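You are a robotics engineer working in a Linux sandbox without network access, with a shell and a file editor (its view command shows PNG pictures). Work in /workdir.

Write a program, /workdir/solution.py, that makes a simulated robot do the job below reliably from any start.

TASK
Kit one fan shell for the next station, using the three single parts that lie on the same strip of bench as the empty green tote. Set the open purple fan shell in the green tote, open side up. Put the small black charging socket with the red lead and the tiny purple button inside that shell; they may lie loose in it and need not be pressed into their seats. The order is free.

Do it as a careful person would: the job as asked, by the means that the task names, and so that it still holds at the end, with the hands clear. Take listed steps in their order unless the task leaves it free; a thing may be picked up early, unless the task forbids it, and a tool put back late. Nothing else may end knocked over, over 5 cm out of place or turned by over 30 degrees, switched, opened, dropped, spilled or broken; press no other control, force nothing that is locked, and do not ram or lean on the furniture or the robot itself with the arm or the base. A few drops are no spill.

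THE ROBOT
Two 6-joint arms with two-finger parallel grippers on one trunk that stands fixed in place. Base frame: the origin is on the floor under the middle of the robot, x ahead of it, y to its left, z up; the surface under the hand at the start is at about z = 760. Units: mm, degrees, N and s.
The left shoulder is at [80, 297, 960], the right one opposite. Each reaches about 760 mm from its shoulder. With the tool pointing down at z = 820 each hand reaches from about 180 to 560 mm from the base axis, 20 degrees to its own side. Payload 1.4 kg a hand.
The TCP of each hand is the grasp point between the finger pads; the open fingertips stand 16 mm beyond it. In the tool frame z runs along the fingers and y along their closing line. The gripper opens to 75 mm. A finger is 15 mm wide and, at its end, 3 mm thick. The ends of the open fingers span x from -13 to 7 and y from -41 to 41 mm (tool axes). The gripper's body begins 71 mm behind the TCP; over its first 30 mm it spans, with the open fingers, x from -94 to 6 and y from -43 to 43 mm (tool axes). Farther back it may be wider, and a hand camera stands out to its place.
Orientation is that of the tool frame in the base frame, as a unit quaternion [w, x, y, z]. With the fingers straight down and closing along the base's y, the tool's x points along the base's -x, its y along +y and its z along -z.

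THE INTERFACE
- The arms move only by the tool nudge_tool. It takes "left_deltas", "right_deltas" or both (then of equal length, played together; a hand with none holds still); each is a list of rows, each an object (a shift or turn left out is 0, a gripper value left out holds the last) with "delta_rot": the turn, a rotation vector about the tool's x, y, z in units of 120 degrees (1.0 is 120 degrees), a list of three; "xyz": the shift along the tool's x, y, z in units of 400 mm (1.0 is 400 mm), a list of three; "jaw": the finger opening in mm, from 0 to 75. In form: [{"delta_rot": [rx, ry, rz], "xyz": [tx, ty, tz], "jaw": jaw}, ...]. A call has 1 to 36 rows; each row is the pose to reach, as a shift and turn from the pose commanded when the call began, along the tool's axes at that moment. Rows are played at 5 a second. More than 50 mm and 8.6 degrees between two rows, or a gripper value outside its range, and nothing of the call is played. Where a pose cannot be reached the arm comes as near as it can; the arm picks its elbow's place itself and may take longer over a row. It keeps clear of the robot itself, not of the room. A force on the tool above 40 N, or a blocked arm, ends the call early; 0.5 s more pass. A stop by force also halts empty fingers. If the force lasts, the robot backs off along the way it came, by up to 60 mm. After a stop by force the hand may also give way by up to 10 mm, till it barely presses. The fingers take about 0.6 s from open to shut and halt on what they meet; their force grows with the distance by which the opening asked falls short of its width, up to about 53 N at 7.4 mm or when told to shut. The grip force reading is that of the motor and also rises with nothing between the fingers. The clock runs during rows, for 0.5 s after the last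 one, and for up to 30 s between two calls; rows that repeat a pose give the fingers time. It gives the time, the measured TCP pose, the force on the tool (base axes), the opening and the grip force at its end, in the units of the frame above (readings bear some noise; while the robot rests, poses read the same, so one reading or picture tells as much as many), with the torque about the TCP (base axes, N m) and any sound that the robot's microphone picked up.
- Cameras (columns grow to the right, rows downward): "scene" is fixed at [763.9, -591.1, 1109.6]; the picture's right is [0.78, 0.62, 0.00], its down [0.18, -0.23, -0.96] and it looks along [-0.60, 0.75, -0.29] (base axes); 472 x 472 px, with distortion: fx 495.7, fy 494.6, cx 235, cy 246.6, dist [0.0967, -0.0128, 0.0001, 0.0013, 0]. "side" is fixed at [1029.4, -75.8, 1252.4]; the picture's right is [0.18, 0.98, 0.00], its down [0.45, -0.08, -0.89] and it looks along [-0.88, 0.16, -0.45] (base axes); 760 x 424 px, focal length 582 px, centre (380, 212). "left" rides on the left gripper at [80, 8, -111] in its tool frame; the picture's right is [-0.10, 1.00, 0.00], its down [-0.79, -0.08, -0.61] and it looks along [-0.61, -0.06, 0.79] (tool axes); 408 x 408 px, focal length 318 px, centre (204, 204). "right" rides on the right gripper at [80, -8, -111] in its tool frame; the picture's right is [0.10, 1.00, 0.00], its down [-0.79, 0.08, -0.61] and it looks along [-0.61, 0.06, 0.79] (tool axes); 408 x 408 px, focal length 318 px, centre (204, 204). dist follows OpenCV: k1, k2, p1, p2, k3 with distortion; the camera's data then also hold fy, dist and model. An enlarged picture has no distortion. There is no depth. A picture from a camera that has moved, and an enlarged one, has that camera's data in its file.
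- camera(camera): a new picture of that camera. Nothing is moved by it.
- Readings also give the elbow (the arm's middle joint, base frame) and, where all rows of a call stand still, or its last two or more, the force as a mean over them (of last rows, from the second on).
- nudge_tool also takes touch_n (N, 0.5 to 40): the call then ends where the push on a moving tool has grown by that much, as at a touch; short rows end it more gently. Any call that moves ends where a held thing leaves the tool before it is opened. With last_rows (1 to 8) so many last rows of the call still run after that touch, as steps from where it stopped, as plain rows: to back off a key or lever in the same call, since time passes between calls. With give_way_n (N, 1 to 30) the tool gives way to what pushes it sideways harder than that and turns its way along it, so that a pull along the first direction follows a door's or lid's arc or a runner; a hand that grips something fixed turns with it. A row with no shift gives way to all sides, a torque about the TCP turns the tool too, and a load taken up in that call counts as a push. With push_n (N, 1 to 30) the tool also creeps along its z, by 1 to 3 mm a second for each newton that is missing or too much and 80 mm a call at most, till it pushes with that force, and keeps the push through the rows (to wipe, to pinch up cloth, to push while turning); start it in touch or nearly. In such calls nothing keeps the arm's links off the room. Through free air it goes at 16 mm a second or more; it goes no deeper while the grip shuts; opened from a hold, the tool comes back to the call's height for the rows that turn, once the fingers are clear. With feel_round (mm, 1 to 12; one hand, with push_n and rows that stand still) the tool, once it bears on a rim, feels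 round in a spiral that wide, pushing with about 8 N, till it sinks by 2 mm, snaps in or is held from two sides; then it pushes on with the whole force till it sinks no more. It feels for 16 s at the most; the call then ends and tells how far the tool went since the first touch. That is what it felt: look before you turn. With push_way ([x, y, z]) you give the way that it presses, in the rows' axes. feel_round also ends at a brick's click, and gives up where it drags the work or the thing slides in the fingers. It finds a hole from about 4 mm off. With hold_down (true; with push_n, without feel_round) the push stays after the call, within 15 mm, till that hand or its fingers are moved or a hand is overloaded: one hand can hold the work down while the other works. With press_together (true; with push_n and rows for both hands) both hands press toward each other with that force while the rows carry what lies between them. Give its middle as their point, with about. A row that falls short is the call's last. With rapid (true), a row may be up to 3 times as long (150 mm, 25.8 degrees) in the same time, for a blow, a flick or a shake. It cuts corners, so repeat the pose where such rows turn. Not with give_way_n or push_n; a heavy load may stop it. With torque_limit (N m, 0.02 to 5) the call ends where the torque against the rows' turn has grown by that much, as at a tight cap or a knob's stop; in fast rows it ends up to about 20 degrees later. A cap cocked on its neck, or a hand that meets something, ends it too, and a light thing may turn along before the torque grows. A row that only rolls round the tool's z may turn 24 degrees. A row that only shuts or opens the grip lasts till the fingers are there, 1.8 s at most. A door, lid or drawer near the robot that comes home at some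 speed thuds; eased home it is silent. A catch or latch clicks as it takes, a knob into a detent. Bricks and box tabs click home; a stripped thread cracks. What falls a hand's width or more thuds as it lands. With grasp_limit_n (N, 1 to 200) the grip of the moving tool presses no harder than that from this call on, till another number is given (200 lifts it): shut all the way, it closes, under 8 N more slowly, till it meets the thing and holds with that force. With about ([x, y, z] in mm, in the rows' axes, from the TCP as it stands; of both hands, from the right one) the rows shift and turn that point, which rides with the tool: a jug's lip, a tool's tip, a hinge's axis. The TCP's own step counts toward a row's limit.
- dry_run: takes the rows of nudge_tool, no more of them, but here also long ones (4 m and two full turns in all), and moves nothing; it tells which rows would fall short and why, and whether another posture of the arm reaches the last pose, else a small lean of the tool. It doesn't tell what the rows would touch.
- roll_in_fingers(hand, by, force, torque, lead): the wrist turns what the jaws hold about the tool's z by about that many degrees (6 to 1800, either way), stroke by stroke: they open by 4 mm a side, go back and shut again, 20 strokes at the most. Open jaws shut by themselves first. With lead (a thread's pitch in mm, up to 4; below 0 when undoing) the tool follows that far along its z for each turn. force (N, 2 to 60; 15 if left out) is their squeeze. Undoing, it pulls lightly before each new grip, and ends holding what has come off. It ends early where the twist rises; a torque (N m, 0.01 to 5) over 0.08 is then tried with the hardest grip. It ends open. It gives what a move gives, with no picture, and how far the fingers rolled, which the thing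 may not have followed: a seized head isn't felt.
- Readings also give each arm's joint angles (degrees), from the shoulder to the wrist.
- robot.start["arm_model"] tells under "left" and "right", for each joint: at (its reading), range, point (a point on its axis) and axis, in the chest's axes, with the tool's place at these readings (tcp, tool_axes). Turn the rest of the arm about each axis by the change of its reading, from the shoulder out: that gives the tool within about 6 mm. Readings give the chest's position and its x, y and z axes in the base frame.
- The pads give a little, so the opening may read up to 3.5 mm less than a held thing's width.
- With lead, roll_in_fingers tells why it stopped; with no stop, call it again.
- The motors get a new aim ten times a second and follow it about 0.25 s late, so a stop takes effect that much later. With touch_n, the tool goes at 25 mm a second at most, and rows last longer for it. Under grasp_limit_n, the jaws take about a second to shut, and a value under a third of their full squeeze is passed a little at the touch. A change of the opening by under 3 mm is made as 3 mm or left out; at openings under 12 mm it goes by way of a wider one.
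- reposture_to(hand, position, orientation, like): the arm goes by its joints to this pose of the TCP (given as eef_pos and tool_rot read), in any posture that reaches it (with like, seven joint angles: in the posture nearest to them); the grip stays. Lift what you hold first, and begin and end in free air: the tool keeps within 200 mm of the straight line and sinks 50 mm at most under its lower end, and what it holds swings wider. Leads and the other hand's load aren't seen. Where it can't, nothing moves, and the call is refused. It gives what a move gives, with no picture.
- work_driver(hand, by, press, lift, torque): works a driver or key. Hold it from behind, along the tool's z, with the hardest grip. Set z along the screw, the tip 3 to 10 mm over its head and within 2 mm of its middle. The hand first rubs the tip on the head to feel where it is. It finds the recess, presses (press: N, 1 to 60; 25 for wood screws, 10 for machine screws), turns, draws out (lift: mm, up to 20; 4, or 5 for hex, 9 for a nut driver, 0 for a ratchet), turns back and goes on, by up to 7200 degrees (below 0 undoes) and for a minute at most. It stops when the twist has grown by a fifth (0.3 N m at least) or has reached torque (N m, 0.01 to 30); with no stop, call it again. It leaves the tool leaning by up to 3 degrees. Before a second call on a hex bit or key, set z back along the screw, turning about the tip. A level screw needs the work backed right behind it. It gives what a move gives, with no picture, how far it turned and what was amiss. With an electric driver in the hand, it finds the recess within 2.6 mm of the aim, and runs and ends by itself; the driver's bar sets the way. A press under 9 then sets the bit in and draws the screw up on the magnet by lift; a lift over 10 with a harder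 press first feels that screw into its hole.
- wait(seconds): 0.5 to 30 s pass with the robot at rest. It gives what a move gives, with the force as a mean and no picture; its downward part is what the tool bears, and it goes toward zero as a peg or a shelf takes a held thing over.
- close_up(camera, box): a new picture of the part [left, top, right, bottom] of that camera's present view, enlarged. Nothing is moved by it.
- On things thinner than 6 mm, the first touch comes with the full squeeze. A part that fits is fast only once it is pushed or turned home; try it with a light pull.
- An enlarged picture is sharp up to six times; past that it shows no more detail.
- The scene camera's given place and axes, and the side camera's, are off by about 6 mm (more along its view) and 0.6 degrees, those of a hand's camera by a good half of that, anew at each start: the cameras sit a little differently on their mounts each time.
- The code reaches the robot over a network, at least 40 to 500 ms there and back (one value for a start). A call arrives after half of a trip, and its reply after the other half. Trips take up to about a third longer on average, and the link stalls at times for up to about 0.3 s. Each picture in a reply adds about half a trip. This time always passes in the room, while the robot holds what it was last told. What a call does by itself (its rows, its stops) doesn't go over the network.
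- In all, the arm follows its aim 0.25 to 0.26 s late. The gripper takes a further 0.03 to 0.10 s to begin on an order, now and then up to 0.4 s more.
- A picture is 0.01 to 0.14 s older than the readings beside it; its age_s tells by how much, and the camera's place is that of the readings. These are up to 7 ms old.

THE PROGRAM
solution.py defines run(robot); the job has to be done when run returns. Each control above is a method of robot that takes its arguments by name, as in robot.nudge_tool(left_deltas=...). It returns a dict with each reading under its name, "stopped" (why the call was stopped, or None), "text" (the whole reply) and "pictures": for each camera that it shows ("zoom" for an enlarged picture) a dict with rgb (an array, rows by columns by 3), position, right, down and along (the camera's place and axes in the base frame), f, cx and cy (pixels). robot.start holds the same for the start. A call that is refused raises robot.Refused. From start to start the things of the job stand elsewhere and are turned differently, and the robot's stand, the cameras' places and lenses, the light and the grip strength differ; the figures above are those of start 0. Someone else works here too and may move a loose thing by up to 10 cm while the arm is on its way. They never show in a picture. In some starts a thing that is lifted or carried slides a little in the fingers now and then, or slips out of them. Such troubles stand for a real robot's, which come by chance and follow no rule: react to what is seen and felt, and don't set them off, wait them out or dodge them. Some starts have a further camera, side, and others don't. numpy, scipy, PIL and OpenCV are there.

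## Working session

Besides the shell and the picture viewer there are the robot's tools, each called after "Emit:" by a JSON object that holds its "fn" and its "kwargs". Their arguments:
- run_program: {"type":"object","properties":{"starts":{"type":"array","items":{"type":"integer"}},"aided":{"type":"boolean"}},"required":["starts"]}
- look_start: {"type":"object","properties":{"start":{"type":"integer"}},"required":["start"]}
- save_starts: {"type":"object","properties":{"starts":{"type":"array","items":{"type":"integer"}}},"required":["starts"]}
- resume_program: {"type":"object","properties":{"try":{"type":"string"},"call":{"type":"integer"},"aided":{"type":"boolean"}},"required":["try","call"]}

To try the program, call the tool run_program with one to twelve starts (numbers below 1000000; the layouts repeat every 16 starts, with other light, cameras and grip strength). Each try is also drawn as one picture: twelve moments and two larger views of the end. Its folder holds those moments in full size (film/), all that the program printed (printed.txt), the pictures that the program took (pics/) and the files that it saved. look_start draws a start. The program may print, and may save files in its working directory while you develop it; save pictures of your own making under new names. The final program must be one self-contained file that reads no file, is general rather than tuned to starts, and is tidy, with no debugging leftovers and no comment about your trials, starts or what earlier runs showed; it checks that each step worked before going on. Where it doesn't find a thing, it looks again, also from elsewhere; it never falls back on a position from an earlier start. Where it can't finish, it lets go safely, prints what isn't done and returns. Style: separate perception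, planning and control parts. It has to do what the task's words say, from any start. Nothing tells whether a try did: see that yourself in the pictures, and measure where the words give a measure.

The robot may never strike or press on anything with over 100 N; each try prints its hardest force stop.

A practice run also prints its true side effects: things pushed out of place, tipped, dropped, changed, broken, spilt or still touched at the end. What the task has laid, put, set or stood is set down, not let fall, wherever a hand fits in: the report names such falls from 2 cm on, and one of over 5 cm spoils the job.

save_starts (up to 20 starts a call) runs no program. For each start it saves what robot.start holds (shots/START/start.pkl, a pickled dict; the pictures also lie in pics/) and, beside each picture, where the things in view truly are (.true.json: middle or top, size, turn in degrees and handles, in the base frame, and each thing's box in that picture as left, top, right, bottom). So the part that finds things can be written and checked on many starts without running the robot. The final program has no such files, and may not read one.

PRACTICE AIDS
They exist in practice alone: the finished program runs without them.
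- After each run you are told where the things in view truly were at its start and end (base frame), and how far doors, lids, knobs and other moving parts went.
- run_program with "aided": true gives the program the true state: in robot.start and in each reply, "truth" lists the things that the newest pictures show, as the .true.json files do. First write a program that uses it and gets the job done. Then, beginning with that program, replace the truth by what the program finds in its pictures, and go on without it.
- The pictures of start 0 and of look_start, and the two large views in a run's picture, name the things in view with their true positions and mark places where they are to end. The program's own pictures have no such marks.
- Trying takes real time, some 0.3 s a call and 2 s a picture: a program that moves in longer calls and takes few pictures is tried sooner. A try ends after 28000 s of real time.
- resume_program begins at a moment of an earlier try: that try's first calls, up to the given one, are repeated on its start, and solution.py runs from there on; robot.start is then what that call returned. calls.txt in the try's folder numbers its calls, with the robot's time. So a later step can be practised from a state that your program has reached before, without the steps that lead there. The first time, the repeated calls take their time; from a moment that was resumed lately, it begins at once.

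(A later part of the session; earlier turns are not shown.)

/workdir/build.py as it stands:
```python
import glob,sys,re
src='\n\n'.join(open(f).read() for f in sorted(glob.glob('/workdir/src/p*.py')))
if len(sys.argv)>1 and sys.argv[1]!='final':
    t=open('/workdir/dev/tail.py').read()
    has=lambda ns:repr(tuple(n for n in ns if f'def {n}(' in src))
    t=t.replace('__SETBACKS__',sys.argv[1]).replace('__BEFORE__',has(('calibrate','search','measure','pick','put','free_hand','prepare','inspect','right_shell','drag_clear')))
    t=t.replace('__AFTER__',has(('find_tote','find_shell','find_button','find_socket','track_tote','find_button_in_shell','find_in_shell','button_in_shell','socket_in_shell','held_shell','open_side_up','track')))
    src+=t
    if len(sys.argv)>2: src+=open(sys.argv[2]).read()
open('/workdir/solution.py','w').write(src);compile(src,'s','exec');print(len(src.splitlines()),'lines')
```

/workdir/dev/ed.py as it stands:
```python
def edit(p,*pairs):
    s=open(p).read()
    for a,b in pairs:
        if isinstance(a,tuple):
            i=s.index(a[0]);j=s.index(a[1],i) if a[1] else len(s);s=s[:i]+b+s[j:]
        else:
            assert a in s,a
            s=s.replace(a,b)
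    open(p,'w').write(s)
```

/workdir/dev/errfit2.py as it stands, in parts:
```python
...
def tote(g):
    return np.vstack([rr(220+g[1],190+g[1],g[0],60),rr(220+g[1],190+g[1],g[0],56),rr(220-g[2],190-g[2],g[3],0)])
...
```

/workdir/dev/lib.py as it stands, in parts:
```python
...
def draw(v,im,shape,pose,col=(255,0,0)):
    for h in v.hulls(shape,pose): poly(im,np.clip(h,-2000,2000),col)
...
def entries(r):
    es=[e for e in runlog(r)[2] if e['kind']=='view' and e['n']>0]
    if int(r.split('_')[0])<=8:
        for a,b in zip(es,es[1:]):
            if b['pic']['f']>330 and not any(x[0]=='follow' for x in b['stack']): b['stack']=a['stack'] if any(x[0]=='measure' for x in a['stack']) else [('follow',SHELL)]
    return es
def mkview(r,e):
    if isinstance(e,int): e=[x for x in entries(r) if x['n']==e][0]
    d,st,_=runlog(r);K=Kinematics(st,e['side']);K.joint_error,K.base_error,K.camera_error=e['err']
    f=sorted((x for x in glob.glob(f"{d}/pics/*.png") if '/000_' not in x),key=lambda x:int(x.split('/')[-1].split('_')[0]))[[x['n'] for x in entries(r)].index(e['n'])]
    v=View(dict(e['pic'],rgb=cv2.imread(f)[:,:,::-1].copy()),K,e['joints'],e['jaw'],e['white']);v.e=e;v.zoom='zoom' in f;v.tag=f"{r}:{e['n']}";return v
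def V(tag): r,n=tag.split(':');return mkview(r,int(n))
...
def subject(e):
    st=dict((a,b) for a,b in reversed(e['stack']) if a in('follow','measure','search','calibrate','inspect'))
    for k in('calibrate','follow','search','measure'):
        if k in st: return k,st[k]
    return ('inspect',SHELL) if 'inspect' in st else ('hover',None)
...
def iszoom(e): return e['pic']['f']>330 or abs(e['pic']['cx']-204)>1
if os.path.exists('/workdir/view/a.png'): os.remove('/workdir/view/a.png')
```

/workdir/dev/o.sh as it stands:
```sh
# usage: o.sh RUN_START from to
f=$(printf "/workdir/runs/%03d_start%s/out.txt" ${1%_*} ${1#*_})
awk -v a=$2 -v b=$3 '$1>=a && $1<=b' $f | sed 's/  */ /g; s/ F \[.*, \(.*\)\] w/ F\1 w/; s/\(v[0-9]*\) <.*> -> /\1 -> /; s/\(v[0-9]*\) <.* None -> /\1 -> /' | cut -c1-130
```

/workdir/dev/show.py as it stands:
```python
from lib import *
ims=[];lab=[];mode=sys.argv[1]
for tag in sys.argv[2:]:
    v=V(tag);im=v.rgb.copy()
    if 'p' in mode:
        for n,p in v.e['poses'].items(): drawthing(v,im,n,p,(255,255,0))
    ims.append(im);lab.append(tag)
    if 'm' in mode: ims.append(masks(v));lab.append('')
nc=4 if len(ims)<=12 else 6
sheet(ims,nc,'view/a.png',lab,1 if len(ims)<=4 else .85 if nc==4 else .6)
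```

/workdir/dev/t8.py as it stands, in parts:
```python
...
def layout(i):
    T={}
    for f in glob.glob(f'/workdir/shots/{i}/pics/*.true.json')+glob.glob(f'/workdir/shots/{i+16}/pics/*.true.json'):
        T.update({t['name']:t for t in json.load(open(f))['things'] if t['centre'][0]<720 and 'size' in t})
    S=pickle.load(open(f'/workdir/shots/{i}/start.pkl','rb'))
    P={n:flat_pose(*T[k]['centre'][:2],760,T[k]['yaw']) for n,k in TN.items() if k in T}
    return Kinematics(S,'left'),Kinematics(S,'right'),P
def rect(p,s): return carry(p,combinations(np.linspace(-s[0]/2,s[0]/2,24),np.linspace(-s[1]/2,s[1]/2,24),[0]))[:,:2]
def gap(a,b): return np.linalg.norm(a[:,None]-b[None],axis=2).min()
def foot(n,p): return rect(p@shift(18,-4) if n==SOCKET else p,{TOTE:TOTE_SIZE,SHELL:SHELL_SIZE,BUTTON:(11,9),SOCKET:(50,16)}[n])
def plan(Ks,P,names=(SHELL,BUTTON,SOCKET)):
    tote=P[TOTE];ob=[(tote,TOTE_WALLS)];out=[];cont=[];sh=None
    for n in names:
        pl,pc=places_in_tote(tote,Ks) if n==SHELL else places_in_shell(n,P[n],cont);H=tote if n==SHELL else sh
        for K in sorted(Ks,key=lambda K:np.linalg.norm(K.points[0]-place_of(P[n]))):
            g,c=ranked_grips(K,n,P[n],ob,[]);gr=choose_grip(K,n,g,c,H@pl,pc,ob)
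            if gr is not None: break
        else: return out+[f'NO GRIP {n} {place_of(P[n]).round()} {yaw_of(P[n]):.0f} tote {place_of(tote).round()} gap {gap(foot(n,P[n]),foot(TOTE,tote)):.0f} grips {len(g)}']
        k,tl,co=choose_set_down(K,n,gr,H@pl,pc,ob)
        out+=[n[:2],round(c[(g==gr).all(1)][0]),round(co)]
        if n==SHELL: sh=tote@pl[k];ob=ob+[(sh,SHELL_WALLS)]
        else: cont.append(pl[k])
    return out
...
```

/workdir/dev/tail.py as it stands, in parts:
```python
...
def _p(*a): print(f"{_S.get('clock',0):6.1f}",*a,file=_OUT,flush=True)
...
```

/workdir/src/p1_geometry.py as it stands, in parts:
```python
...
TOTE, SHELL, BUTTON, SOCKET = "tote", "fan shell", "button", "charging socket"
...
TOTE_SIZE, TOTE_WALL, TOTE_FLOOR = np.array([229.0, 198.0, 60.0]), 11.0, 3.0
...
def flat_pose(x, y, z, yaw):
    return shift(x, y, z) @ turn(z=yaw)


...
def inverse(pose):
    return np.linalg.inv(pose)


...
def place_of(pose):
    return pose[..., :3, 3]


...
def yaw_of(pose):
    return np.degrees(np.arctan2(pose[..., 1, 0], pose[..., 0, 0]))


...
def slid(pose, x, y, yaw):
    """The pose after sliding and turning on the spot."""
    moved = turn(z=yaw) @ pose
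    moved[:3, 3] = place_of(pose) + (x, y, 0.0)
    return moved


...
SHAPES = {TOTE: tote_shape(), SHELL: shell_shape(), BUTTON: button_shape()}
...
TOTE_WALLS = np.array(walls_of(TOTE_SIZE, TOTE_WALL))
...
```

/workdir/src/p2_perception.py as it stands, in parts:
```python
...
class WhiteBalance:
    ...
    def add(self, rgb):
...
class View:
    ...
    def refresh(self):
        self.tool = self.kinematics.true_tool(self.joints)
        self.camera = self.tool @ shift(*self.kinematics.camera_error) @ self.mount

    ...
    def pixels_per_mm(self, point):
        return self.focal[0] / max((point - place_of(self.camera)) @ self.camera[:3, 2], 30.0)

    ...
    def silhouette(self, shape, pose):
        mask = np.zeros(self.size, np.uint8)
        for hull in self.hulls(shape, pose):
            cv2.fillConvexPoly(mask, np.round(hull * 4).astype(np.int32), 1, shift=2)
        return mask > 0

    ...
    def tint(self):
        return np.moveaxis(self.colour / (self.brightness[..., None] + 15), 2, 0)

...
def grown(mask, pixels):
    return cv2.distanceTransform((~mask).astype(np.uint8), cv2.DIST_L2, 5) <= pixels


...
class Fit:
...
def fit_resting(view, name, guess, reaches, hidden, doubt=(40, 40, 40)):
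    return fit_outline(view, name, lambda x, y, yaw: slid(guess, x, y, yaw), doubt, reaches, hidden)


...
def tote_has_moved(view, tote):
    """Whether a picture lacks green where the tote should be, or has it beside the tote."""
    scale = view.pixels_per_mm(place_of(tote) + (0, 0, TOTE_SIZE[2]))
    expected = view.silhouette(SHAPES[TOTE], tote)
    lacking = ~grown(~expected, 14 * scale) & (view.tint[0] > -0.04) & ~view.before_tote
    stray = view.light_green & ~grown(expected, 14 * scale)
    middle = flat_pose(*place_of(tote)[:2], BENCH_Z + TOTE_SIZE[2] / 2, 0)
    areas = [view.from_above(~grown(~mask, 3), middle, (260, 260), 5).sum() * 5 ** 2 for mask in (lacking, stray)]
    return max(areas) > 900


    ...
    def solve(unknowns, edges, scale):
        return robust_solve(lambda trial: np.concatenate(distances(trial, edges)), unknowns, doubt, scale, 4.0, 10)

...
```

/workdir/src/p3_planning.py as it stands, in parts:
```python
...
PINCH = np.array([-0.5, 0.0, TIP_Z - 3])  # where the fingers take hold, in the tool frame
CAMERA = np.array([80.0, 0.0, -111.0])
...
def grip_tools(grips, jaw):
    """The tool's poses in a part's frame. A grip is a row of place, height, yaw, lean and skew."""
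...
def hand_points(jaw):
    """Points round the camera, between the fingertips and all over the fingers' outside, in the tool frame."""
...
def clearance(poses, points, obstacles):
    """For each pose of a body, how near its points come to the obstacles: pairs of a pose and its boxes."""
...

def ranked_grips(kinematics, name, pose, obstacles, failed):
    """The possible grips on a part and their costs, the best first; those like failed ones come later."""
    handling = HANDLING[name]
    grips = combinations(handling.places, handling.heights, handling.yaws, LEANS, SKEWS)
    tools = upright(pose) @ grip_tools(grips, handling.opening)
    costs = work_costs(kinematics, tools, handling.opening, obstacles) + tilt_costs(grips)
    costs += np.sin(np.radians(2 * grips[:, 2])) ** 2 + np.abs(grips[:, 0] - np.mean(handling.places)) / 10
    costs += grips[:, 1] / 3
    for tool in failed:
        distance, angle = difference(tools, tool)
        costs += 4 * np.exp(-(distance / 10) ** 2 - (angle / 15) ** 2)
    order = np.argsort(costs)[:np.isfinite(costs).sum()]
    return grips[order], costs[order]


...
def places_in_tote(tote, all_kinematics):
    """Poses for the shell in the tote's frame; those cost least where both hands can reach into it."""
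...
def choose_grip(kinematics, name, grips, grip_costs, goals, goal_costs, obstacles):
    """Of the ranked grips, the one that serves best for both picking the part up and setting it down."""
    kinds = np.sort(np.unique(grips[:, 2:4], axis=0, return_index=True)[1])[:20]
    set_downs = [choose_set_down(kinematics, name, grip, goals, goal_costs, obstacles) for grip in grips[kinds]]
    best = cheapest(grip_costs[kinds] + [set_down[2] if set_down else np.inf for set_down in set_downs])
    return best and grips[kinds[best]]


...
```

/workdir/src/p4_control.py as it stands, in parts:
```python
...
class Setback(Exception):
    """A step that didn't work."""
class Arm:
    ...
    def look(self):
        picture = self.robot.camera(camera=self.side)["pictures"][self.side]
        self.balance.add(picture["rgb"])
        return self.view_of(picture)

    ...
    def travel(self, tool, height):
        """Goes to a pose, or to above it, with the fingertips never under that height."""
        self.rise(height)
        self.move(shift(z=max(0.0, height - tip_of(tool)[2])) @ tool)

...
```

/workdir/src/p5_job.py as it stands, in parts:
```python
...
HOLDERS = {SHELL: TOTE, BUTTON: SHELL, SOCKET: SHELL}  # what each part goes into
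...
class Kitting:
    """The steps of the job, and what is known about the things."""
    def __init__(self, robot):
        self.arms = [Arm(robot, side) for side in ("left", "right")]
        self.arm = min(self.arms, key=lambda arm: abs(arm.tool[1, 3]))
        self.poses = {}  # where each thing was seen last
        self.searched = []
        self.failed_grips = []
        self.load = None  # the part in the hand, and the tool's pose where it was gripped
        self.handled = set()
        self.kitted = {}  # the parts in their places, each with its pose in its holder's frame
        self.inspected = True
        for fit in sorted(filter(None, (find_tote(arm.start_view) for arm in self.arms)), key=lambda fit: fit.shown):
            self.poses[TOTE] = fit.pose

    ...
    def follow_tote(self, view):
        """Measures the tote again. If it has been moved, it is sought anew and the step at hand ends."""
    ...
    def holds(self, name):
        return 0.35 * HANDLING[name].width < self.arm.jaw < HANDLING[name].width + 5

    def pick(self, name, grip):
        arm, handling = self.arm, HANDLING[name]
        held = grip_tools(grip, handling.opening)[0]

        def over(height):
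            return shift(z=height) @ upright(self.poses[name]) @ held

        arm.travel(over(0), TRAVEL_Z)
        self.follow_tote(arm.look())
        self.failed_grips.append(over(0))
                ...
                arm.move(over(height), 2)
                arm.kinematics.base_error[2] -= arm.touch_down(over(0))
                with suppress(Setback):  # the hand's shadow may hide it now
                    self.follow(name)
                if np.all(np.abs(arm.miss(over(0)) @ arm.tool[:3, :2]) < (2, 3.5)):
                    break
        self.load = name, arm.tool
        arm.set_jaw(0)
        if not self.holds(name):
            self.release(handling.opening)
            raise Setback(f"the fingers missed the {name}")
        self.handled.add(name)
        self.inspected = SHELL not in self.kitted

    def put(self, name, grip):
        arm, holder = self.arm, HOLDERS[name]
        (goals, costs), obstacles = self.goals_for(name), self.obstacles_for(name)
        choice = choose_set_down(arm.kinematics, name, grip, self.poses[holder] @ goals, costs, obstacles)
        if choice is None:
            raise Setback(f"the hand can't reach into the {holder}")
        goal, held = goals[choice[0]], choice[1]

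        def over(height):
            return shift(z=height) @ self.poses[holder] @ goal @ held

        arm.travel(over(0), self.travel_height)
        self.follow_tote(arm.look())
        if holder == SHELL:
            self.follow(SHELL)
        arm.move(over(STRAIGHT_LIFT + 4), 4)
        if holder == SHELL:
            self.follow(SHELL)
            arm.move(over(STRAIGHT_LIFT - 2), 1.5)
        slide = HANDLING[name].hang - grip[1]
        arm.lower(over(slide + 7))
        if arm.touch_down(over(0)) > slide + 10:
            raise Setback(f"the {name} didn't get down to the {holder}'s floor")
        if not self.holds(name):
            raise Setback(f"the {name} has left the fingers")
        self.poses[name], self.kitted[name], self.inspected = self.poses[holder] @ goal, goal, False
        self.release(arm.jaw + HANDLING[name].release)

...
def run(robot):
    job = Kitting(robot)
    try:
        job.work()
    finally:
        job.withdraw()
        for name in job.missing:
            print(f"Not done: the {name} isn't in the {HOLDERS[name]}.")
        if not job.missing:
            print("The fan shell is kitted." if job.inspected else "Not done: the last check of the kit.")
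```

```bash
cd /workdir && cat > dev/t28.py <<'E'
from lib import *
def parts(view,tote):
    scale = view.pixels_per_mm(place_of(tote) + (0, 0, TOTE_SIZE[2]))
    expected = view.silhouette(SHAPES[TOTE], tote)
    lacking = ~grown(~expected, 14 * scale) & (view.tint[0] > -0.04) & ~view.before_tote
    stray = view.light_green & ~grown(expected, 14 * scale)
    return lacking,stray
v=V('26_185:9');e=[x for x in entries('26_185') if x['n']>11][0];v.kinematics.joint_error,v.kinematics.base_error,v.kinematics.camera_error=e['err'];v.refresh()
t=flat_pose(431.9,-27,760,35);f=fit_resting(v, TOTE, t, (12, 4), v.before_tote, (5, 5, 1.5));print(f.match,f.shown,f.overlap)
l,s=parts(v,t);im=v.rgb.copy();im[l]=(255,0,0);im[s]=(0,0,255);draw(v,im,SHAPES[TOTE],f.pose,(255,255,0))
for x,y in f.edges: im[int(y+.5),int(x+.5)]=(255,0,255)
ims=[v.rgb,im]
for e in entries('26_69'):
    if subject(e)==('follow',SOCKET): ims.append(mkview('26_69',e).rgb)
cv2.imwrite('view/a.png',np.hstack(ims[:2]+ims[-2:])[:,:,::-1])
E
python dev/t28.py; bash dev/o.sh 26_69 86 95 | cut -c1-150;  bash dev/o.sh 26_69 200 220 | grep -v track | cut -c1-150; grep ">> pick" runs/026_start69/out.txt
```

```text
0.672 0.8169559658993638 0.9840515778758059
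 86.8 TRUE fan shell ([450.0, -50.0, 780.0], 62.0, 2)
 86.8 g 45 l [447.3 -54.7 777.3] miss [ 0.5 -0.1 -0.1] F0.0 w 43.2
 88.9 TRUE fan shell ([450.0, -50.0, 778.0], 62.0, 2)
 88.9 g 46 l [447.3 -54.7 774.2] miss [-0.7 -0.3 0.6] F2.1 w 43.2
 90.4 TRUE passed tote ([472.0, -83.0, 790.0], -118.0, 0)
 90.4 g 47 l [447.3 -54.7 771.7] miss [0.3 0.4 2.8] F3.9 w 43.2
 92.5 g 48 l [447.6 -54.4 771.5] miss [-0.4 -0.6 2.3] F5.2 w 43.2
 94.5 TRUE passed tote ([472.0, -83.0, 790.0], -117.0, 0)
 94.5 g 49 l [447.3 -55. 770.8] miss [-0.5 -0.1 2.6] F6.3 w 43.2
 200.2 jaw 113 27 -> 27.2 0.0
 201.7 g 114 r [ 538.6 -242.4 774.6] miss [-1.9 1. -0.9] F1.3 w 27.2
 203.2 g 115 r [ 538.6 -242.4 774.6] miss [ 1.1 -0.1 -2. ] F0.6 w 27.2
 204.8 g 116 r [ 538.6 -242.4 769.5] miss [-3.5 0.4 -4.8] F-0.4 w 27.2
 206.3 g 117 r [ 538.6 -242.4 761.8] miss [4.1 0.7 1.8] F0.2 w 27.2
 207.8 g 118 r [ 538.6 -242.4 760.5] miss [ 5. -0.6 0.9] F0.5 w 27.2
 209.3 g 119 r [ 538.6 -242.4 758.5] miss [-0.3 -0.9 3.2] F0.3 w 27.2
 210.9 g 120 r [ 538.3 -243.3 758.7] miss [-0.4 0.5 1.8] F4.6 w 27.2
 212.4 g 121 r [ 538.6 -242.4 757.5] miss [-0.8 -0.3 2.8] F3.3 w 27.2
 213.9 g 122 r [ 537.8 -242.7 757.3] miss [0.3 0.2 2.8] F4.6 w 27.2
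 215.2 touch_down right <[538.6, -244.1, 776.5] y130 t6> -> -0.14
 217.6 TRUE passed tote ([472.0, -83.0, 790.0], -118.0, 0)
 217.6 TRUE charging socket ([539.0, -247.0, 764.0], 144.0, 100)
 217.6 jaw 125 0 -> 11.0 22.0
 217.6 >> put charging socket [1.5, 0.0, 180.0, -5.0, 4.0]
 219.3 TRUE fan shell ([450.0, -51.0, 777.0], 62.0, 0)
 219.3 TRUE passed tote ([471.0, -83.0, 790.0], -118.0, 0)
 219.3 TRUE charging socket ([535.0, -247.0, 793.0], 140.0, 99)
 219.3 TRUE small button ([445.0, -64.0, 768.0], 62.0, 0)
 219.3 g 126 r [ 536.7 -242.1 796.9] miss [-4.1 -0.3 -5.2] F-2.3 w 11.0
  54.7 >> pick  fan shell [-5.0, 7.0, 0.0, -5.0, 0.0]
 117.0 >> pick  button [0.0, 0.0, 180.0, 10.0, 0.0]
 189.0 >> pick  charging socket [1.5, 0.0, 180.0, -5.0, 4.0]
```

View /workdir/view/a.png

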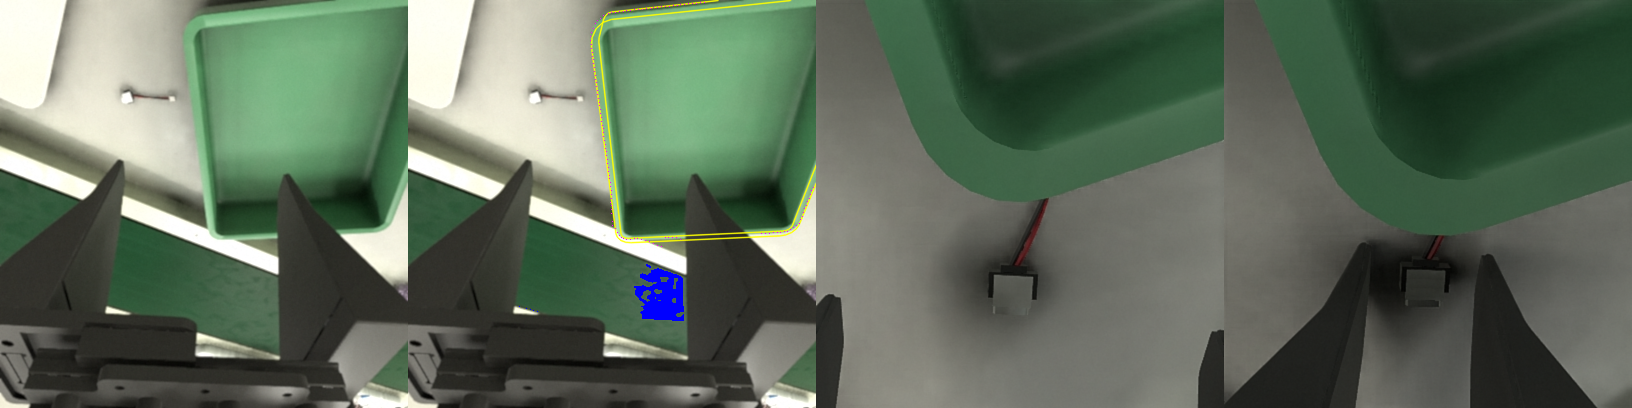

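```bash
cd /workdir && python - <<'E'
import sys;sys.path.insert(0,'dev')
from ed import edit
edit('src/p2_perception.py',
("    stray = view.light_green & ~grown(expected, 14 * scale)\n",
"    stray = ndimage.binary_propagation(expected, mask=view.light_green) & ~grown(expected, 14 * scale)\n"),
('"""Whether a picture lacks green where the tote should be, or has it beside the tote."""','"""Whether a picture lacks green where the tote should be, or its green runs on beyond that place."""'))
E
cat > dev/t29.py <<'E'
from t8 import *
import re
for f in sorted(glob.glob('/workdir/runs/0*/out.txt')):
    if int(f.split('/')[-2][:3]) in (14,) : continue
    i=int(f.split('start')[-1].split('/')[0]);P=[eval(m) for m in re.findall(r'TRUE fan shell (.*)',open(f).read())]
    if len(P)<2 or P[1][0][2]>775 or np.linalg.norm(np.subtract(P[1][0],P[0][0]))<15: continue
    T={}
    for g in glob.glob(f'/workdir/shots/{i%16}/pics/*.true.json'): T.update({t['name']:t for t in json.load(open(g))['things'] if t['centre'][0]<720 and 'size' in t})
    L=layout(i%16)[2];s=foot(SHELL,flat_pose(*P[1][0],P[1][1]));pen=T['marker pen']
    print(i,'d',round(np.linalg.norm(np.subtract(P[1][0],P[0][0]))),'pen',round(gap(s,rect(flat_pose(*pen['centre'],pen['yaw']),pen['size']))),'button',round(gap(s,foot(BUTTON,L[BUTTON]))),'tote',round(gap(s,foot(TOTE,L[TOTE]))),'xmax-sock',round(s[:,0].max()-L[SOCKET][0,3]),end=' | ')
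print(pen['size'])
E
python dev/t29.py; python dev/show.py p 26_182:38 26_182:40 26_182:44 26_182:34 2>&1 | tail -1; grep -E "find_shell v|track v" runs/026_start182/out.txt | awk '{print $2,$3}' | tr '\n' ' ' | cut -c1-400
```

```text
1 d 97 pen 158 button 137 tote 46 xmax-sock 81 | 3 d 73 pen 139 button 115 tote 86 xmax-sock 64 | 14 d 53 pen 154 button 111 tote 68 xmax-sock 44 | 17 d 90 pen 112 button 35 tote 42 xmax-sock -115 | 35 d 87 pen 98 button 101 tote 123 xmax-sock 30 | 36 d 50 pen 80 button 70 tote 68 xmax-sock 53 | 38 d 41 pen 121 button 21 tote 46 xmax-sock -21 | 47 d 88 pen 162 button 19 tote 80 xmax-sock 64 | 48 d 60 pen 59 button 79 tote 149 xmax-sock 63 | 54 d 57 pen 88 button 54 tote 101 xmax-sock -65 | 55 d 64 pen 105 button 118 tote 87 xmax-sock 58 | 61 d 67 pen 147 button 57 tote 117 xmax-sock 54 | 100 d 65 pen 75 button 75 tote 87 xmax-sock 64 | 130 d 74 pen 134 button 76 tote 42 xmax-sock 52 | 148 d 54 pen 122 button 82 tote 10 xmax-sock 14 | 181 d 94 pen 50 button 50 tote 157 xmax-sock -70 | 182 d 87 pen 12 button 130 tote 165 xmax-sock -41 | 185 d 89 pen 12 button 92 tote 179 xmax-sock 2 | [135.0, 20.0, 18.0]
IndexError: list index out of range
find_shell v5 find_shell v5 find_shell v7 find_shell v9 find_shell v11 find_shell v16 find_shell v18 find_shell v24 find_shell v25 track v28 find_shell v30 track v30 find_shell v33 find_shell v34 find_shell v36 find_shell v37 track v40 find_shell v42 track v42 find_shell v46 track v46 find_shell v66 find_shell v67 find_shell v69 find_shell v70 track v73 track v75 track v85 track v91 track v93 find
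```

```bash
cd /workdir && cat > dev/t30.py <<'E'
from t8 import *
rng=np.random.default_rng(int(sys.argv[1]));N=int(sys.argv[2]);LY=[layout(i) for i in range(16)];PL={};near=0;bad=[]
for it in range(N):
    i=it%16;L,R,P=LY[i];sx=P[SOCKET][0,3];n=SHELL
    while 1:
        a=rng.uniform(0,6.28);d=rng.uniform(40,100);p=slid(P[n],d*np.cos(a),d*np.sin(a),rng.uniform(-12,12));f=foot(n,p)
        if f[:,0].max()<sx+95 and f[:,0].min()>sx-260 and all(gap(f,foot(o,P[o]))>8 for o in P if o!=n): break
    g_=gap(f,foot(TOTE,P[TOTE]))
    if g_>30 and p[0,3]<570 and p[0,3]>330: continue
    near+=1;tote=P[TOTE];ob=[(tote,TOTE_WALLS)]
    if i not in PL: PL[i]=places_in_tote(tote,[L,R])
    for K in (L,R):
        g,c=ranked_grips(K,n,p,ob,[])
        if len(g) and c[0]<14: gr=g[0];break
        gr=choose_grip(K,n,g,c,tote@PL[i][0],PL[i][1],ob)
        if gr is not None: break
    if gr is None: print('NO',i,place_of(p).round(),round(yaw_of(p)),'gap',round(g_),len(g),flush=True);bad.append((i,p))
    else:
        room=clearance(p@grip_tools(gr,57),hand_points(57),ob)[0]
        if room<4 or K is R: print('tight',i,K.side,'gap',round(g_),'room',round(room,1),gr,flush=True)
print('near',near,'bad',len(bad),'of',N)
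E
time python dev/t30.py 1 480
```

```text
tight 4 left gap 12 room 2.4 [-17.  13. 180.  25.  -8.]
near 61 bad 0 of 480
real	0m22.695s
user	0m21.763s
sys	0m1.124s
```

```bash
cd /workdir && cat > dev/t31.py <<'E'
from t8 import *
for i in range(16):
    L,R,P=layout(i);o=place_of(P[SOCKET])
    print(i,o[:2].astype(int),'tote',(place_of(P[TOTE])-o)[:2].astype(int),'shell',(place_of(P[SHELL])-o)[:2].astype(int),'button',(place_of(P[BUTTON])-o)[:2].astype(int),'gaps t-so,t-b,t-sh,b-sh',[round(gap(foot(a,P[a]),foot(b,P[b]))) for a,b in((TOTE,SOCKET),(TOTE,BUTTON),(TOTE,SHELL),(BUTTON,SHELL))])
E
python dev/t31.py
```

```text
0 [ 441 -196] tote [-94 193] shell [ 28 476] button [-107  456] gaps t-so,t-b,t-sh,b-sh [55, 128, 102, 78]
1 [ 441 -146] tote [-121  209] shell [-55 406] button [-96 506] gaps t-so,t-b,t-sh,b-sh [52, 176, 28, 66]
2 [ 491 -195] tote [-94 209] shell [ 19 503] button [-142  461] gaps t-so,t-b,t-sh,b-sh [70, 130, 114, 109]
3 [ 491 -195] tote [-104  209] shell [-26 368] button [-149  354] gaps t-so,t-b,t-sh,b-sh [69, 40, 23, 63]
4 [ 541 -196] tote [-92 221] shell [ 16 412] button [-118  520] gaps t-so,t-b,t-sh,b-sh [93, 192, 39, 111]
5 [ 541 -245] tote [-69 162] shell [-123  422] button [-38 450] gaps t-so,t-b,t-sh,b-sh [0, 149, 70, 38]
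6 [ 491 -195] tote [-110  226] shell [-65 465] button [-140  392] gaps t-so,t-b,t-sh,b-sh [101, 63, 83, 61]
7 [ 441 -146] tote [-87 187] shell [-28 488] button [-125  376] gaps t-so,t-b,t-sh,b-sh [60, 71, 103, 87]
8 [ 491 -145] tote [-66 140] shell [  0 413] button [-117  430] gaps t-so,t-b,t-sh,b-sh [8, 188, 102, 68]
9 [ 491 -196] tote [-61 162] shell [ 62 530] button [-145  511] gaps t-so,t-b,t-sh,b-sh [25, 231, 180, 178]
10 [ 491 -195] tote [-96 177] shell [ 53 509] button [-72 498] gaps t-so,t-b,t-sh,b-sh [40, 164, 180, 73]
11 [ 441 -196] tote [-83 147] shell [ 55 434] button [-75 351] gaps t-so,t-b,t-sh,b-sh [21, 90, 117, 95]
12 [ 491 -246] tote [-76 164] shell [-110  347] button [-66 507] gaps t-so,t-b,t-sh,b-sh [37, 201, 48, 117]
13 [ 541 -145] tote [-47 155] shell [ -7 351] button [-96 349] gaps t-so,t-b,t-sh,b-sh [18, 93, 53, 27]
14 [ 491 -195] tote [-58 189] shell [-35 457] button [-142  505] gaps t-so,t-b,t-sh,b-sh [36, 200, 114, 64]
15 [ 441 -196] tote [-113  182] shell [-15 490] button [ 47 364] gaps t-so,t-b,t-sh,b-sh [22, 85, 144, 103]
```

```bash
cd /workdir && cat > dev/t32.py <<'E'
from t8 import *
rng=np.random.default_rng(int(sys.argv[1]));N=int(sys.argv[2]);LY=[layout(i) for i in range(16)];near=0
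for it in range(N):
    i=it%16;L,R,P=LY[i];P=dict(P);o=place_of(P[SOCKET])
    while 1:
        t=flat_pose(o[0]+rng.uniform(-130,-35),o[1]+rng.uniform(130,235),760,rng.uniform(0,180))
        if gap(rect(t,TOTE_SIZE-14),foot(SOCKET,P[SOCKET]))>4: break
    P[TOTE]=t;g_=gap(foot(TOTE,t),rect(P[SOCKET],(12,12)))
    if g_>35 and t[0,3]<490: continue
    near+=1;P[SHELL]=flat_pose(o[0],o[1]+480,760,rng.uniform(0,360));P[BUTTON]=flat_pose(o[0]-120,o[1]+480,760,rng.uniform(0,360))
    r=plan([L,R],P)
    if any('NO' in str(x) for x in r) or max(x for x in r if isinstance(x,int))>22: print(i,(place_of(t)).round(),round(yaw_of(t)),'gap',round(g_),*r,flush=True)
print('near',near,'of',N)
E
(python dev/t32.py 1 200 & python dev/t32.py 2 200; wait)
```

```text
11 [338. -55. 760.] 1 gap 35 fa 2 0 bu 0 3 ch 0 24
5 [492. -51. 760.] 145 gap 41 fa 3 3 bu 1 6 ch 1 24
13 [503.  84. 760.] 44 gap 87 fa 3 9 bu 0 2 ch 4 27
13 [443.  -1. 760.] 70 gap 35 fa 2 0 bu 0 2 ch 3 29
11 [363. -33. 760.] 82 gap 27 fa 2 0 bu 0 2 ch 2 25
near 13 of 200
near 18 of 200
```

```bash
cd /workdir && python - <<'E'
import sys;sys.path.insert(0,'dev')
from ed import edit
edit('dev/t8.py',("        if n==SHELL: sh=","        if n==SOCKET: T_=H@pl[k]@tl;out+=[f'{K.side} x {pl[k][0,3]} grip {gr} room {clearance(T_[None],hand_points(15),ob)[0]:.1f} sight {clearance(T_[None], np.linspace(PINCH, CAMERA, 30)[3:], ob[:1])[0]:.0f} q {K.solve(T_)[0].round()}']\n        if n==SHELL: sh="))
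E
cat > dev/t33.py <<'E'
from t8 import *
for i in range(int(sys.argv[1]),16,2):
    L,R,P=layout(i);print(i,*plan([L,R],P),flush=True)
E
(python dev/t33.py 0 & python dev/t33.py 1; wait); python dev/t32.py 2 200
```

```text
0 fa 2 0 bu 0 3 ch 3 7 right x -32.0 grip [1.5 0.  0.  0.  0. ] room 4.3 sight 14 q [51. 44. 89. 42. 92. 23.]
1 fa 2 0 bu 0 3 ch 1 9 right x -30.0 grip [  1.5   0.  180.   20.    0. ] room 5.5 sight 39 q [ 60.  42.  95.  20.  79. -34.]
2 fa 2 0 bu 0 2 ch 4 7 right x -32.0 grip [ 1.5  0.   0.  -5.   0. ] room 4.4 sight 41 q [ 46.  56.  68.  61.  92. -59.]
3 fa 2 0 bu 1 2 ch 1 7 right x -30.0 grip [  1.5   0.  180.   20.    0. ] room 5.5 sight 39 q [ 44.  49.  82.  32. 108.  34.]
4 fa 3 0 bu 0 2 ch 4 7 right x -32.0 grip [  1.5   0.    0.  -10.    0. ] room 4.4 sight 27 q [ 45.  63.  56.  67.  93. -64.]
5 fa 4 3 bu 0 5 ch 15 8 right x -28.0 grip [  1.5   0.  180.   15.    0. ] room 4.8 sight 52 q [ 32.  51.  76.  46.  71. -82.]
6 fa 2 0 bu 0 3 ch 2 7 right x -32.0 grip [  1.5   0.    0.  -10.    0. ] room 4.4 sight 23 q [41. 51. 78. 54. 84. 23.]
7 fa 2 0 bu 0 2 ch 1 8 right x -28.0 grip [  1.5   0.  180.   15.    0. ] room 4.8 sight 38 q [54. 49. 82. 31. 98. 11.]
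8 fa 2 0 bu 0 2 ch 7 6 right x -28.0 grip [ 1.5  0.   0.  15.  -4. ] room 4.9 sight 10 q [ 40.  44.  90.  42.  81. -66.]
9 fa 2 0 bu 0 2 ch 0 11 right x -26.0 grip [  1.5   0.  180.   10.    0. ] room 4.6 sight 48 q [41. 52. 75. 38. 94. -0.]
10 fa 2 0 bu 0 2 ch 4 7 right x -32.0 grip [1.5 0.  0.  0.  0. ] room 4.3 sight 14 q [46. 46. 87. 43. 90. -0.]
11 fa 2 0 bu 0 2 ch 2 8 right x -28.0 grip [  1.5   0.  180.   15.    4. ] room 4.8 sight 41 q [ 41.  37. 102.  21.  85. -26.]
12 fa 2 0 bu 0 2 ch 1 8 right x -28.0 grip [  1.5   0.  180.   15.    0. ] room 4.8 sight 26 q [ 38.  37. 103.  20.  95.   3.]
13 fa 3 1 bu 0 2 ch 6 6 right x -28.0 grip [ 1.5  0.   0.  10.  -4. ] room 4.9 sight 10 q [ 37.  58.  63.  55.  81. -63.]
14 fa 2 0 bu 0 2 ch 6 6 right x -28.0 grip [1.5 0.  0.  5.  0. ] room 4.9 sight 23 q [ 38.  48.  83.  43.  83. -46.]
15 fa 2 0 bu 0 2 ch 4 6 right x -28.0 grip [1.5 0.  0.  5.  0. ] room 4.9 sight 34 q [ 49.  36. 104.  30.  90.   1.]
11 [338. -55. 760.] 1 gap 35 fa 2 0 bu 0 3 ch 0 24 right x 4.0 grip [  1.5   0.  180.    0.    0. ] room 0.8 sight 37 q [ 33.  29. 116.  27.  85.  27.]
13 [503.  84. 760.] 44 gap 87 fa 3 9 bu 0 2 ch 4 27 right x -28.0 grip [  1.5   0.  180.   30.    4. ] room 0.7 sight 4 q [ 43.  63.  58.  31. 111.  33.]
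11 [363. -33. 760.] 82 gap 27 fa 2 0 bu 0 2 ch 2 25 right x 6.0 grip [  1.5   0.  180.    5.    4. ] room 1.1 sight 31 q [ 39.  43.  91.  45.  77. -48.]
near 18 of 200
```

```bash
cd /workdir && python - <<'E'
import sys;sys.path.insert(0,'dev')
from ed import edit
edit('src/p3_planning.py',
("obstacles, failed):","obstacles, tried):"),("those like failed ones come later","those like ones already tried come later"),("for tool in failed:","for tool in tried:"))
edit('src/p5_job.py',
("failed_grips","tried_grips"),
("""    def pick(self, name, grip):
        arm,""","""    def check_hold(self, name):
        if not self.holds(name):
            raise Setback(f"the {name} has left the fingers")

    def pick(self, name, grip):
        \"\"\"Grips a part, and measures it again at each stop on the way down.\"\"\"
        arm,"""),
("""    def put(self, name, grip):
""","""    def put(self, name, grip):
        \"\"\"Carries the held part to its holder, lowers it till it rests and lets it go.\"\"\"
"""),
("""        arm.travel(over(0), self.travel_height)
        self.follow_tote(arm.look())
""","""        arm.travel(over(0), self.travel_height)
        self.check_hold(name)
        self.follow_tote(arm.look())
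"""),
("""        if not self.holds(name):
            raise Setback(f"the {name} has left the fingers")
        self.poses[name], self.kitted""","""        self.check_hold(name)
        self.poses[name], self.kitted"""),
("""print(f"Not done: the {name} isn't in the {HOLDERS[name]}.")""","""print(f"Not done: the {name} doesn't lie as it should in the {HOLDERS[name]}.")"""))
E
cat > dev/x4.py <<'E'

_rng=np.random.default_rng();_done=set()
def _off(job,names,tag):
    if tag in _done: return
    _done.add(tag);a=_rng.uniform(0,6.28);d=_rng.uniform(30,80);p=job.poses[names[0]];M=slid(p,d*np.cos(a),d*np.sin(a),_rng.uniform(-10,10))@inverse(p)
    for n in names: job.poses[n]=M@job.poses[n]
    _p('## OFFSET',tag,round(d));print('offset',tag,round(d))
_pk,_pt=Kitting.pick,Kitting.put
def _pick(s,name,grip):
    if name!=SHELL: _off(s,[name],name)
    _pk(s,name,grip)
def _put(s,name,grip):
    _off(s,{SHELL:[TOTE],BUTTON:[TOTE,SHELL],SOCKET:[SHELL]}[name],'holder of '+name)
    _pt(s,name,grip)
Kitting.pick,Kitting.put=_pick,_put
E
python build.py 14 dev/x4.py
```

```text
1629 lines
```

Emit:
{"fn": "run_program", "kwargs": {"starts": [70,71,72,76], "aided": true}}

```text
start 70: the program ran to its end; ended at 283 s after 173 calls; force stops 0; side effects: none; picture: runs/027_start70/film.png
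truly, at the start (base frame, mm): fan shell middle [426.0, 270.0, 774.0], turned -15.0 degrees; passed tote middle [381.0, 31.0, 790.0], turned 12.0 degrees; charging socket middle [491.0, -195.0, 764.0], turned 130.0 degrees; small button middle [351.0, 197.0, 762.0], turned 119.0 degrees; marker pen middle [415.0, 450.0, 769.0], turned 90.0 degrees; socket lead middle [476.0, -167.0, 763.0], turned to -0.0 degrees (shut 0.0, open 105.0); kitchen scale middle [435.0, -350.0, 769.0], turned -90.0 degrees
truly, at the end (base frame, mm): fan shell middle [365.0, -3.0, 777.0], turned 11.0 degrees; passed tote middle [381.0, 31.0, 790.0], turned 12.0 degrees; charging socket middle [333.0, -8.0, 770.0], turned 15.0 degrees; small button middle [355.0, -4.0, 768.0], turned 102.0 degrees; kitchen scale tare button middle [349.0, -405.0, 779.0], slid to -0.0 (shut 0.0, open 2.0); marker pen middle [415.0, 450.0, 769.0], turned 90.0 degrees; counting dish middle [370.0, -522.0, 775.0], turned 93.0 degrees; kitchen scale middle [435.0, -350.0, 769.0], turned -90.0 degrees; bottom left spares cabinet drawer middle [500.0, -665.0, 783.0], slid to 0.0 (shut 0.0, open 109.0)
truly, parts that move: socket lead turns from 0 (shut) to 105 (open) degrees: -0 at the start, -0.2 to 16.9 on the way, 16.9 at the end; kitchen scale tare button slides from 0 (shut) to 2 (open) mm: -0 at the start, -0 to -0 on the way, -0 at the end; third left spares cabinet drawer slides from 0 (shut) to 109 (open) mm: 0 at the start, 0 to 0 on the way, 0 at the end; bottom left spares cabinet drawer slides from 0 (shut) to 109 (open) mm: 0 at the start, 0 to 0 on the way, 0 at the end
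offset holder of fan shell 64
Setback: the tote has been moved
offset button 73
Setback: the button isn't where it was
offset holder of button 63
Setback: the tote has been moved
offset charging socket 50
Setback: the charging socket isn't where it was
offset holder of charging socket 51
Setback: the hand can't reach into the fan shell
The fan shell is kitted.

start 71: the program ran to its end; ended at 301 s after 184 calls; force stops 0; side effects: none; picture: runs/027_start71/film.png
truly, at the start (base frame, mm): fan shell middle [413.0, 342.0, 774.0], turned -94.0 degrees; passed tote middle [354.0, 41.0, 790.0], turned -145.0 degrees; charging socket middle [441.0, -146.0, 764.0], turned 130.0 degrees; small button middle [316.0, 230.0, 762.0], turned 67.0 degrees; socket lead middle [426.0, -117.0, 763.0], turned to -0.0 degrees (shut 0.0, open 105.0); marker pen middle [365.0, 500.0, 769.0], turned 90.0 degrees; kitchen scale middle [385.0, -300.0, 769.0], turned -90.0 degrees; kitchen scale tare button middle [299.0, -355.0, 779.0], slid to -0.0 (shut 0.0, open 2.0)
truly, at the end (base frame, mm): fan shell middle [353.0, 2.0, 777.0], turned 34.0 degrees; passed tote middle [354.0, 41.0, 790.0], turned -145.0 degrees; charging socket middle [329.0, -15.0, 769.0], turned 41.0 degrees; small button middle [345.0, -5.0, 768.0], turned -57.0 degrees; kitchen scale tare button middle [299.0, -355.0, 779.0], slid to -0.0 (shut 0.0, open 2.0); counting dish middle [320.0, -472.0, 775.0], turned 93.0 degrees; marker pen middle [365.0, 500.0, 769.0], turned 90.0 degrees; kitchen scale middle [385.0, -300.0, 769.0], turned -90.0 degrees; third left spares cabinet drawer middle [450.0, -616.0, 841.0], slid to 0.0 (shut 0.0, open 109.0); bottom left spares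 cabinet drawer middle [450.0, -616.0, 783.0], slid to 0.0 (shut 0.0, open 109.0); top drawer unit drawer middle [356.0, -580.0, 560.0], slid to 0.0 (shut 0.0, open 165.0)
truly, parts that move: socket lead turns from 0 (shut) to 105 (open) degrees: -0 at the start, -0.6 to 16.8 on the way, 16.8 at the end; kitchen scale tare button slides from 0 (shut) to 2 (open) mm: -0 at the start, -0 to -0 on the way, -0 at the end; third left spares cabinet drawer slides from 0 (shut) to 109 (open) mm: 0 at the start, 0 to 0 on the way, 0 at the end; bottom left spares cabinet drawer slides from 0 (shut) to 109 (open) mm: 0 at the start, 0 to 0 on the way, 0 at the end; top drawer unit drawer slides from 0 (shut) to 165 (open) mm: 0 at the start, 0 to 0 on the way, 0 at the end
offset holder of fan shell 59
Setback: the tote has been moved
offset button 33
Setback: the button isn't where it was
offset holder of button 59
Setback: the fan shell isn't where it was
Setback: the tote has been moved
offset charging socket 77
Setback: the charging socket isn't where it was
offset holder of charging socket 42
Setback: the fan shell isn't where it was
The fan shell is kitted.

start 72: the program ran to its end; ended at 278 s after 173 calls; force stops 0; side effects: none; picture: runs/027_start72/film.png
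truly, at the start (base frame, mm): fan shell middle [491.0, 268.0, 774.0], turned 118.0 degrees; passed tote middle [425.0, -5.0, 790.0], turned 10.0 degrees; charging socket middle [491.0, -145.0, 764.0], turned 130.0 degrees; small button middle [374.0, 285.0, 762.0], turned -128.0 degrees; socket lead middle [476.0, -117.0, 763.0], turned to -0.0 degrees (shut 0.0, open 105.0); marker pen middle [415.0, 500.0, 769.0], turned 90.0 degrees; kitchen scale middle [435.0, -300.0, 769.0], turned -90.0 degrees; kitchen scale tare button middle [349.0, -355.0, 779.0], slid to -0.0 (shut 0.0, open 2.0)
truly, at the end (base frame, mm): fan shell middle [417.0, 10.0, 777.0], turned 101.0 degrees; passed tote middle [425.0, -5.0, 790.0], turned 10.0 degrees; charging socket middle [425.0, -11.0, 771.0], turned -75.0 degrees; small button middle [418.0, -5.0, 768.0], turned 161.0 degrees; kitchen scale tare button middle [349.0, -355.0, 779.0], slid to -0.0 (shut 0.0, open 2.0); counting dish middle [370.0, -472.0, 775.0], turned 93.0 degrees; marker pen middle [415.0, 500.0, 769.0], turned 90.0 degrees; kitchen scale middle [435.0, -300.0, 769.0], turned -90.0 degrees; third left spares cabinet drawer middle [500.0, -615.0, 841.0], slid to 0.0 (shut 0.0, open 109.0); bottom left spares cabinet drawer middle [500.0, -615.0, 783.0], slid to 0.0 (shut 0.0, open 109.0)
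truly, parts that move: socket lead turns from 0 (shut) to 105 (open) degrees: -0 at the start, -0.1 to 65.4 on the way, 65.4 at the end; kitchen scale tare button slides from 0 (shut) to 2 (open) mm: -0 at the start, -0 to -0 on the way, -0 at the end; third left spares cabinet drawer slides from 0 (shut) to 109 (open) mm: 0 at the start, 0 to 0 on the way, 0 at the end; bottom left spares cabinet drawer slides from 0 (shut) to 109 (open) mm: 0 at the start, 0 to 0 on the way, 0 at the end
offset holder of fan shell 38
offset button 72
Setback: the button isn't where it was
offset holder of button 74
Setback: the tote has been moved
offset charging socket 69
Setback: the charging socket isn't where it was
offset holder of charging socket 43
The fan shell is kitted.

start 76: the program ran to its end; ended at 465 s after 302 calls; force stops 0; side effects: none; picture: runs/027_start76/film.png
truly, at the start (base frame, mm): fan shell middle [381.0, 101.0, 774.0], turned -164.0 degrees; passed tote middle [415.0, -82.0, 790.0], turned 27.0 degrees; charging socket middle [491.0, -246.0, 764.0], turned 130.0 degrees; small button middle [425.0, 261.0, 762.0], turned 133.0 degrees; socket lead middle [476.0, -217.0, 763.0], turned to -0.0 degrees (shut 0.0, open 105.0); marker pen middle [415.0, 400.0, 769.0], turned 90.0 degrees; kitchen scale middle [435.0, -400.0, 769.0], turned -90.0 degrees
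truly, at the end (base frame, mm): fan shell middle [400.0, -55.0, 777.0], turned 28.0 degrees; passed tote middle [429.0, -76.0, 790.0], turned 27.0 degrees; charging socket middle [408.0, -50.0, 770.0], turned -147.0 degrees; small button middle [388.0, -60.0, 768.0], turned 31.0 degrees; kitchen scale tare button middle [349.0, -455.0, 779.0], slid to -0.0 (shut 0.0, open 2.0); marker pen middle [415.0, 400.0, 769.0], turned 90.0 degrees; kitchen scale middle [435.0, -400.0, 769.0], turned -90.0 degrees; counting dish middle [370.0, -572.0, 775.0], turned 93.0 degrees; socket lead middle [379.0, -60.0, 777.0], turned to 19.3 degrees (shut 0.0, open 105.0)
truly, parts that move: socket lead turns from 0 (shut) to 105 (open) degrees: -0 at the start, -0.2 to 19.3 on the way, 19.3 at the end; kitchen scale tare button slides from 0 (shut) to 2 (open) mm: -0 at the start, -0 to -0 on the way, -0 at the end; bottom left spares cabinet drawer slides from 0 (shut) to 109 (open) mm: 0 at the start, 0 to 0 on the way, 0 at the end; third left spares cabinet drawer slides from 0 (shut) to 109 (open) mm: 0 at the start, 0 to 0 on the way, 0 at the end
Setback: the fan shell isn't where it was
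offset holder of fan shell 72
Setback: the tote has been moved
Setback: the fan shell isn't where it was
Setback: the fan shell isn't where it was
Setback: the fan shell isn't where it was
Setback: the right hand met something on its way down
offset button 36
Setback: the button isn't where it was
offset holder of button 58
Setback: the tote has been moved
offset charging socket 55
Setback: the charging socket isn't where it was
offset holder of charging socket 73
Setback: the fan shell isn't where it was
The fan shell is kitted.
```

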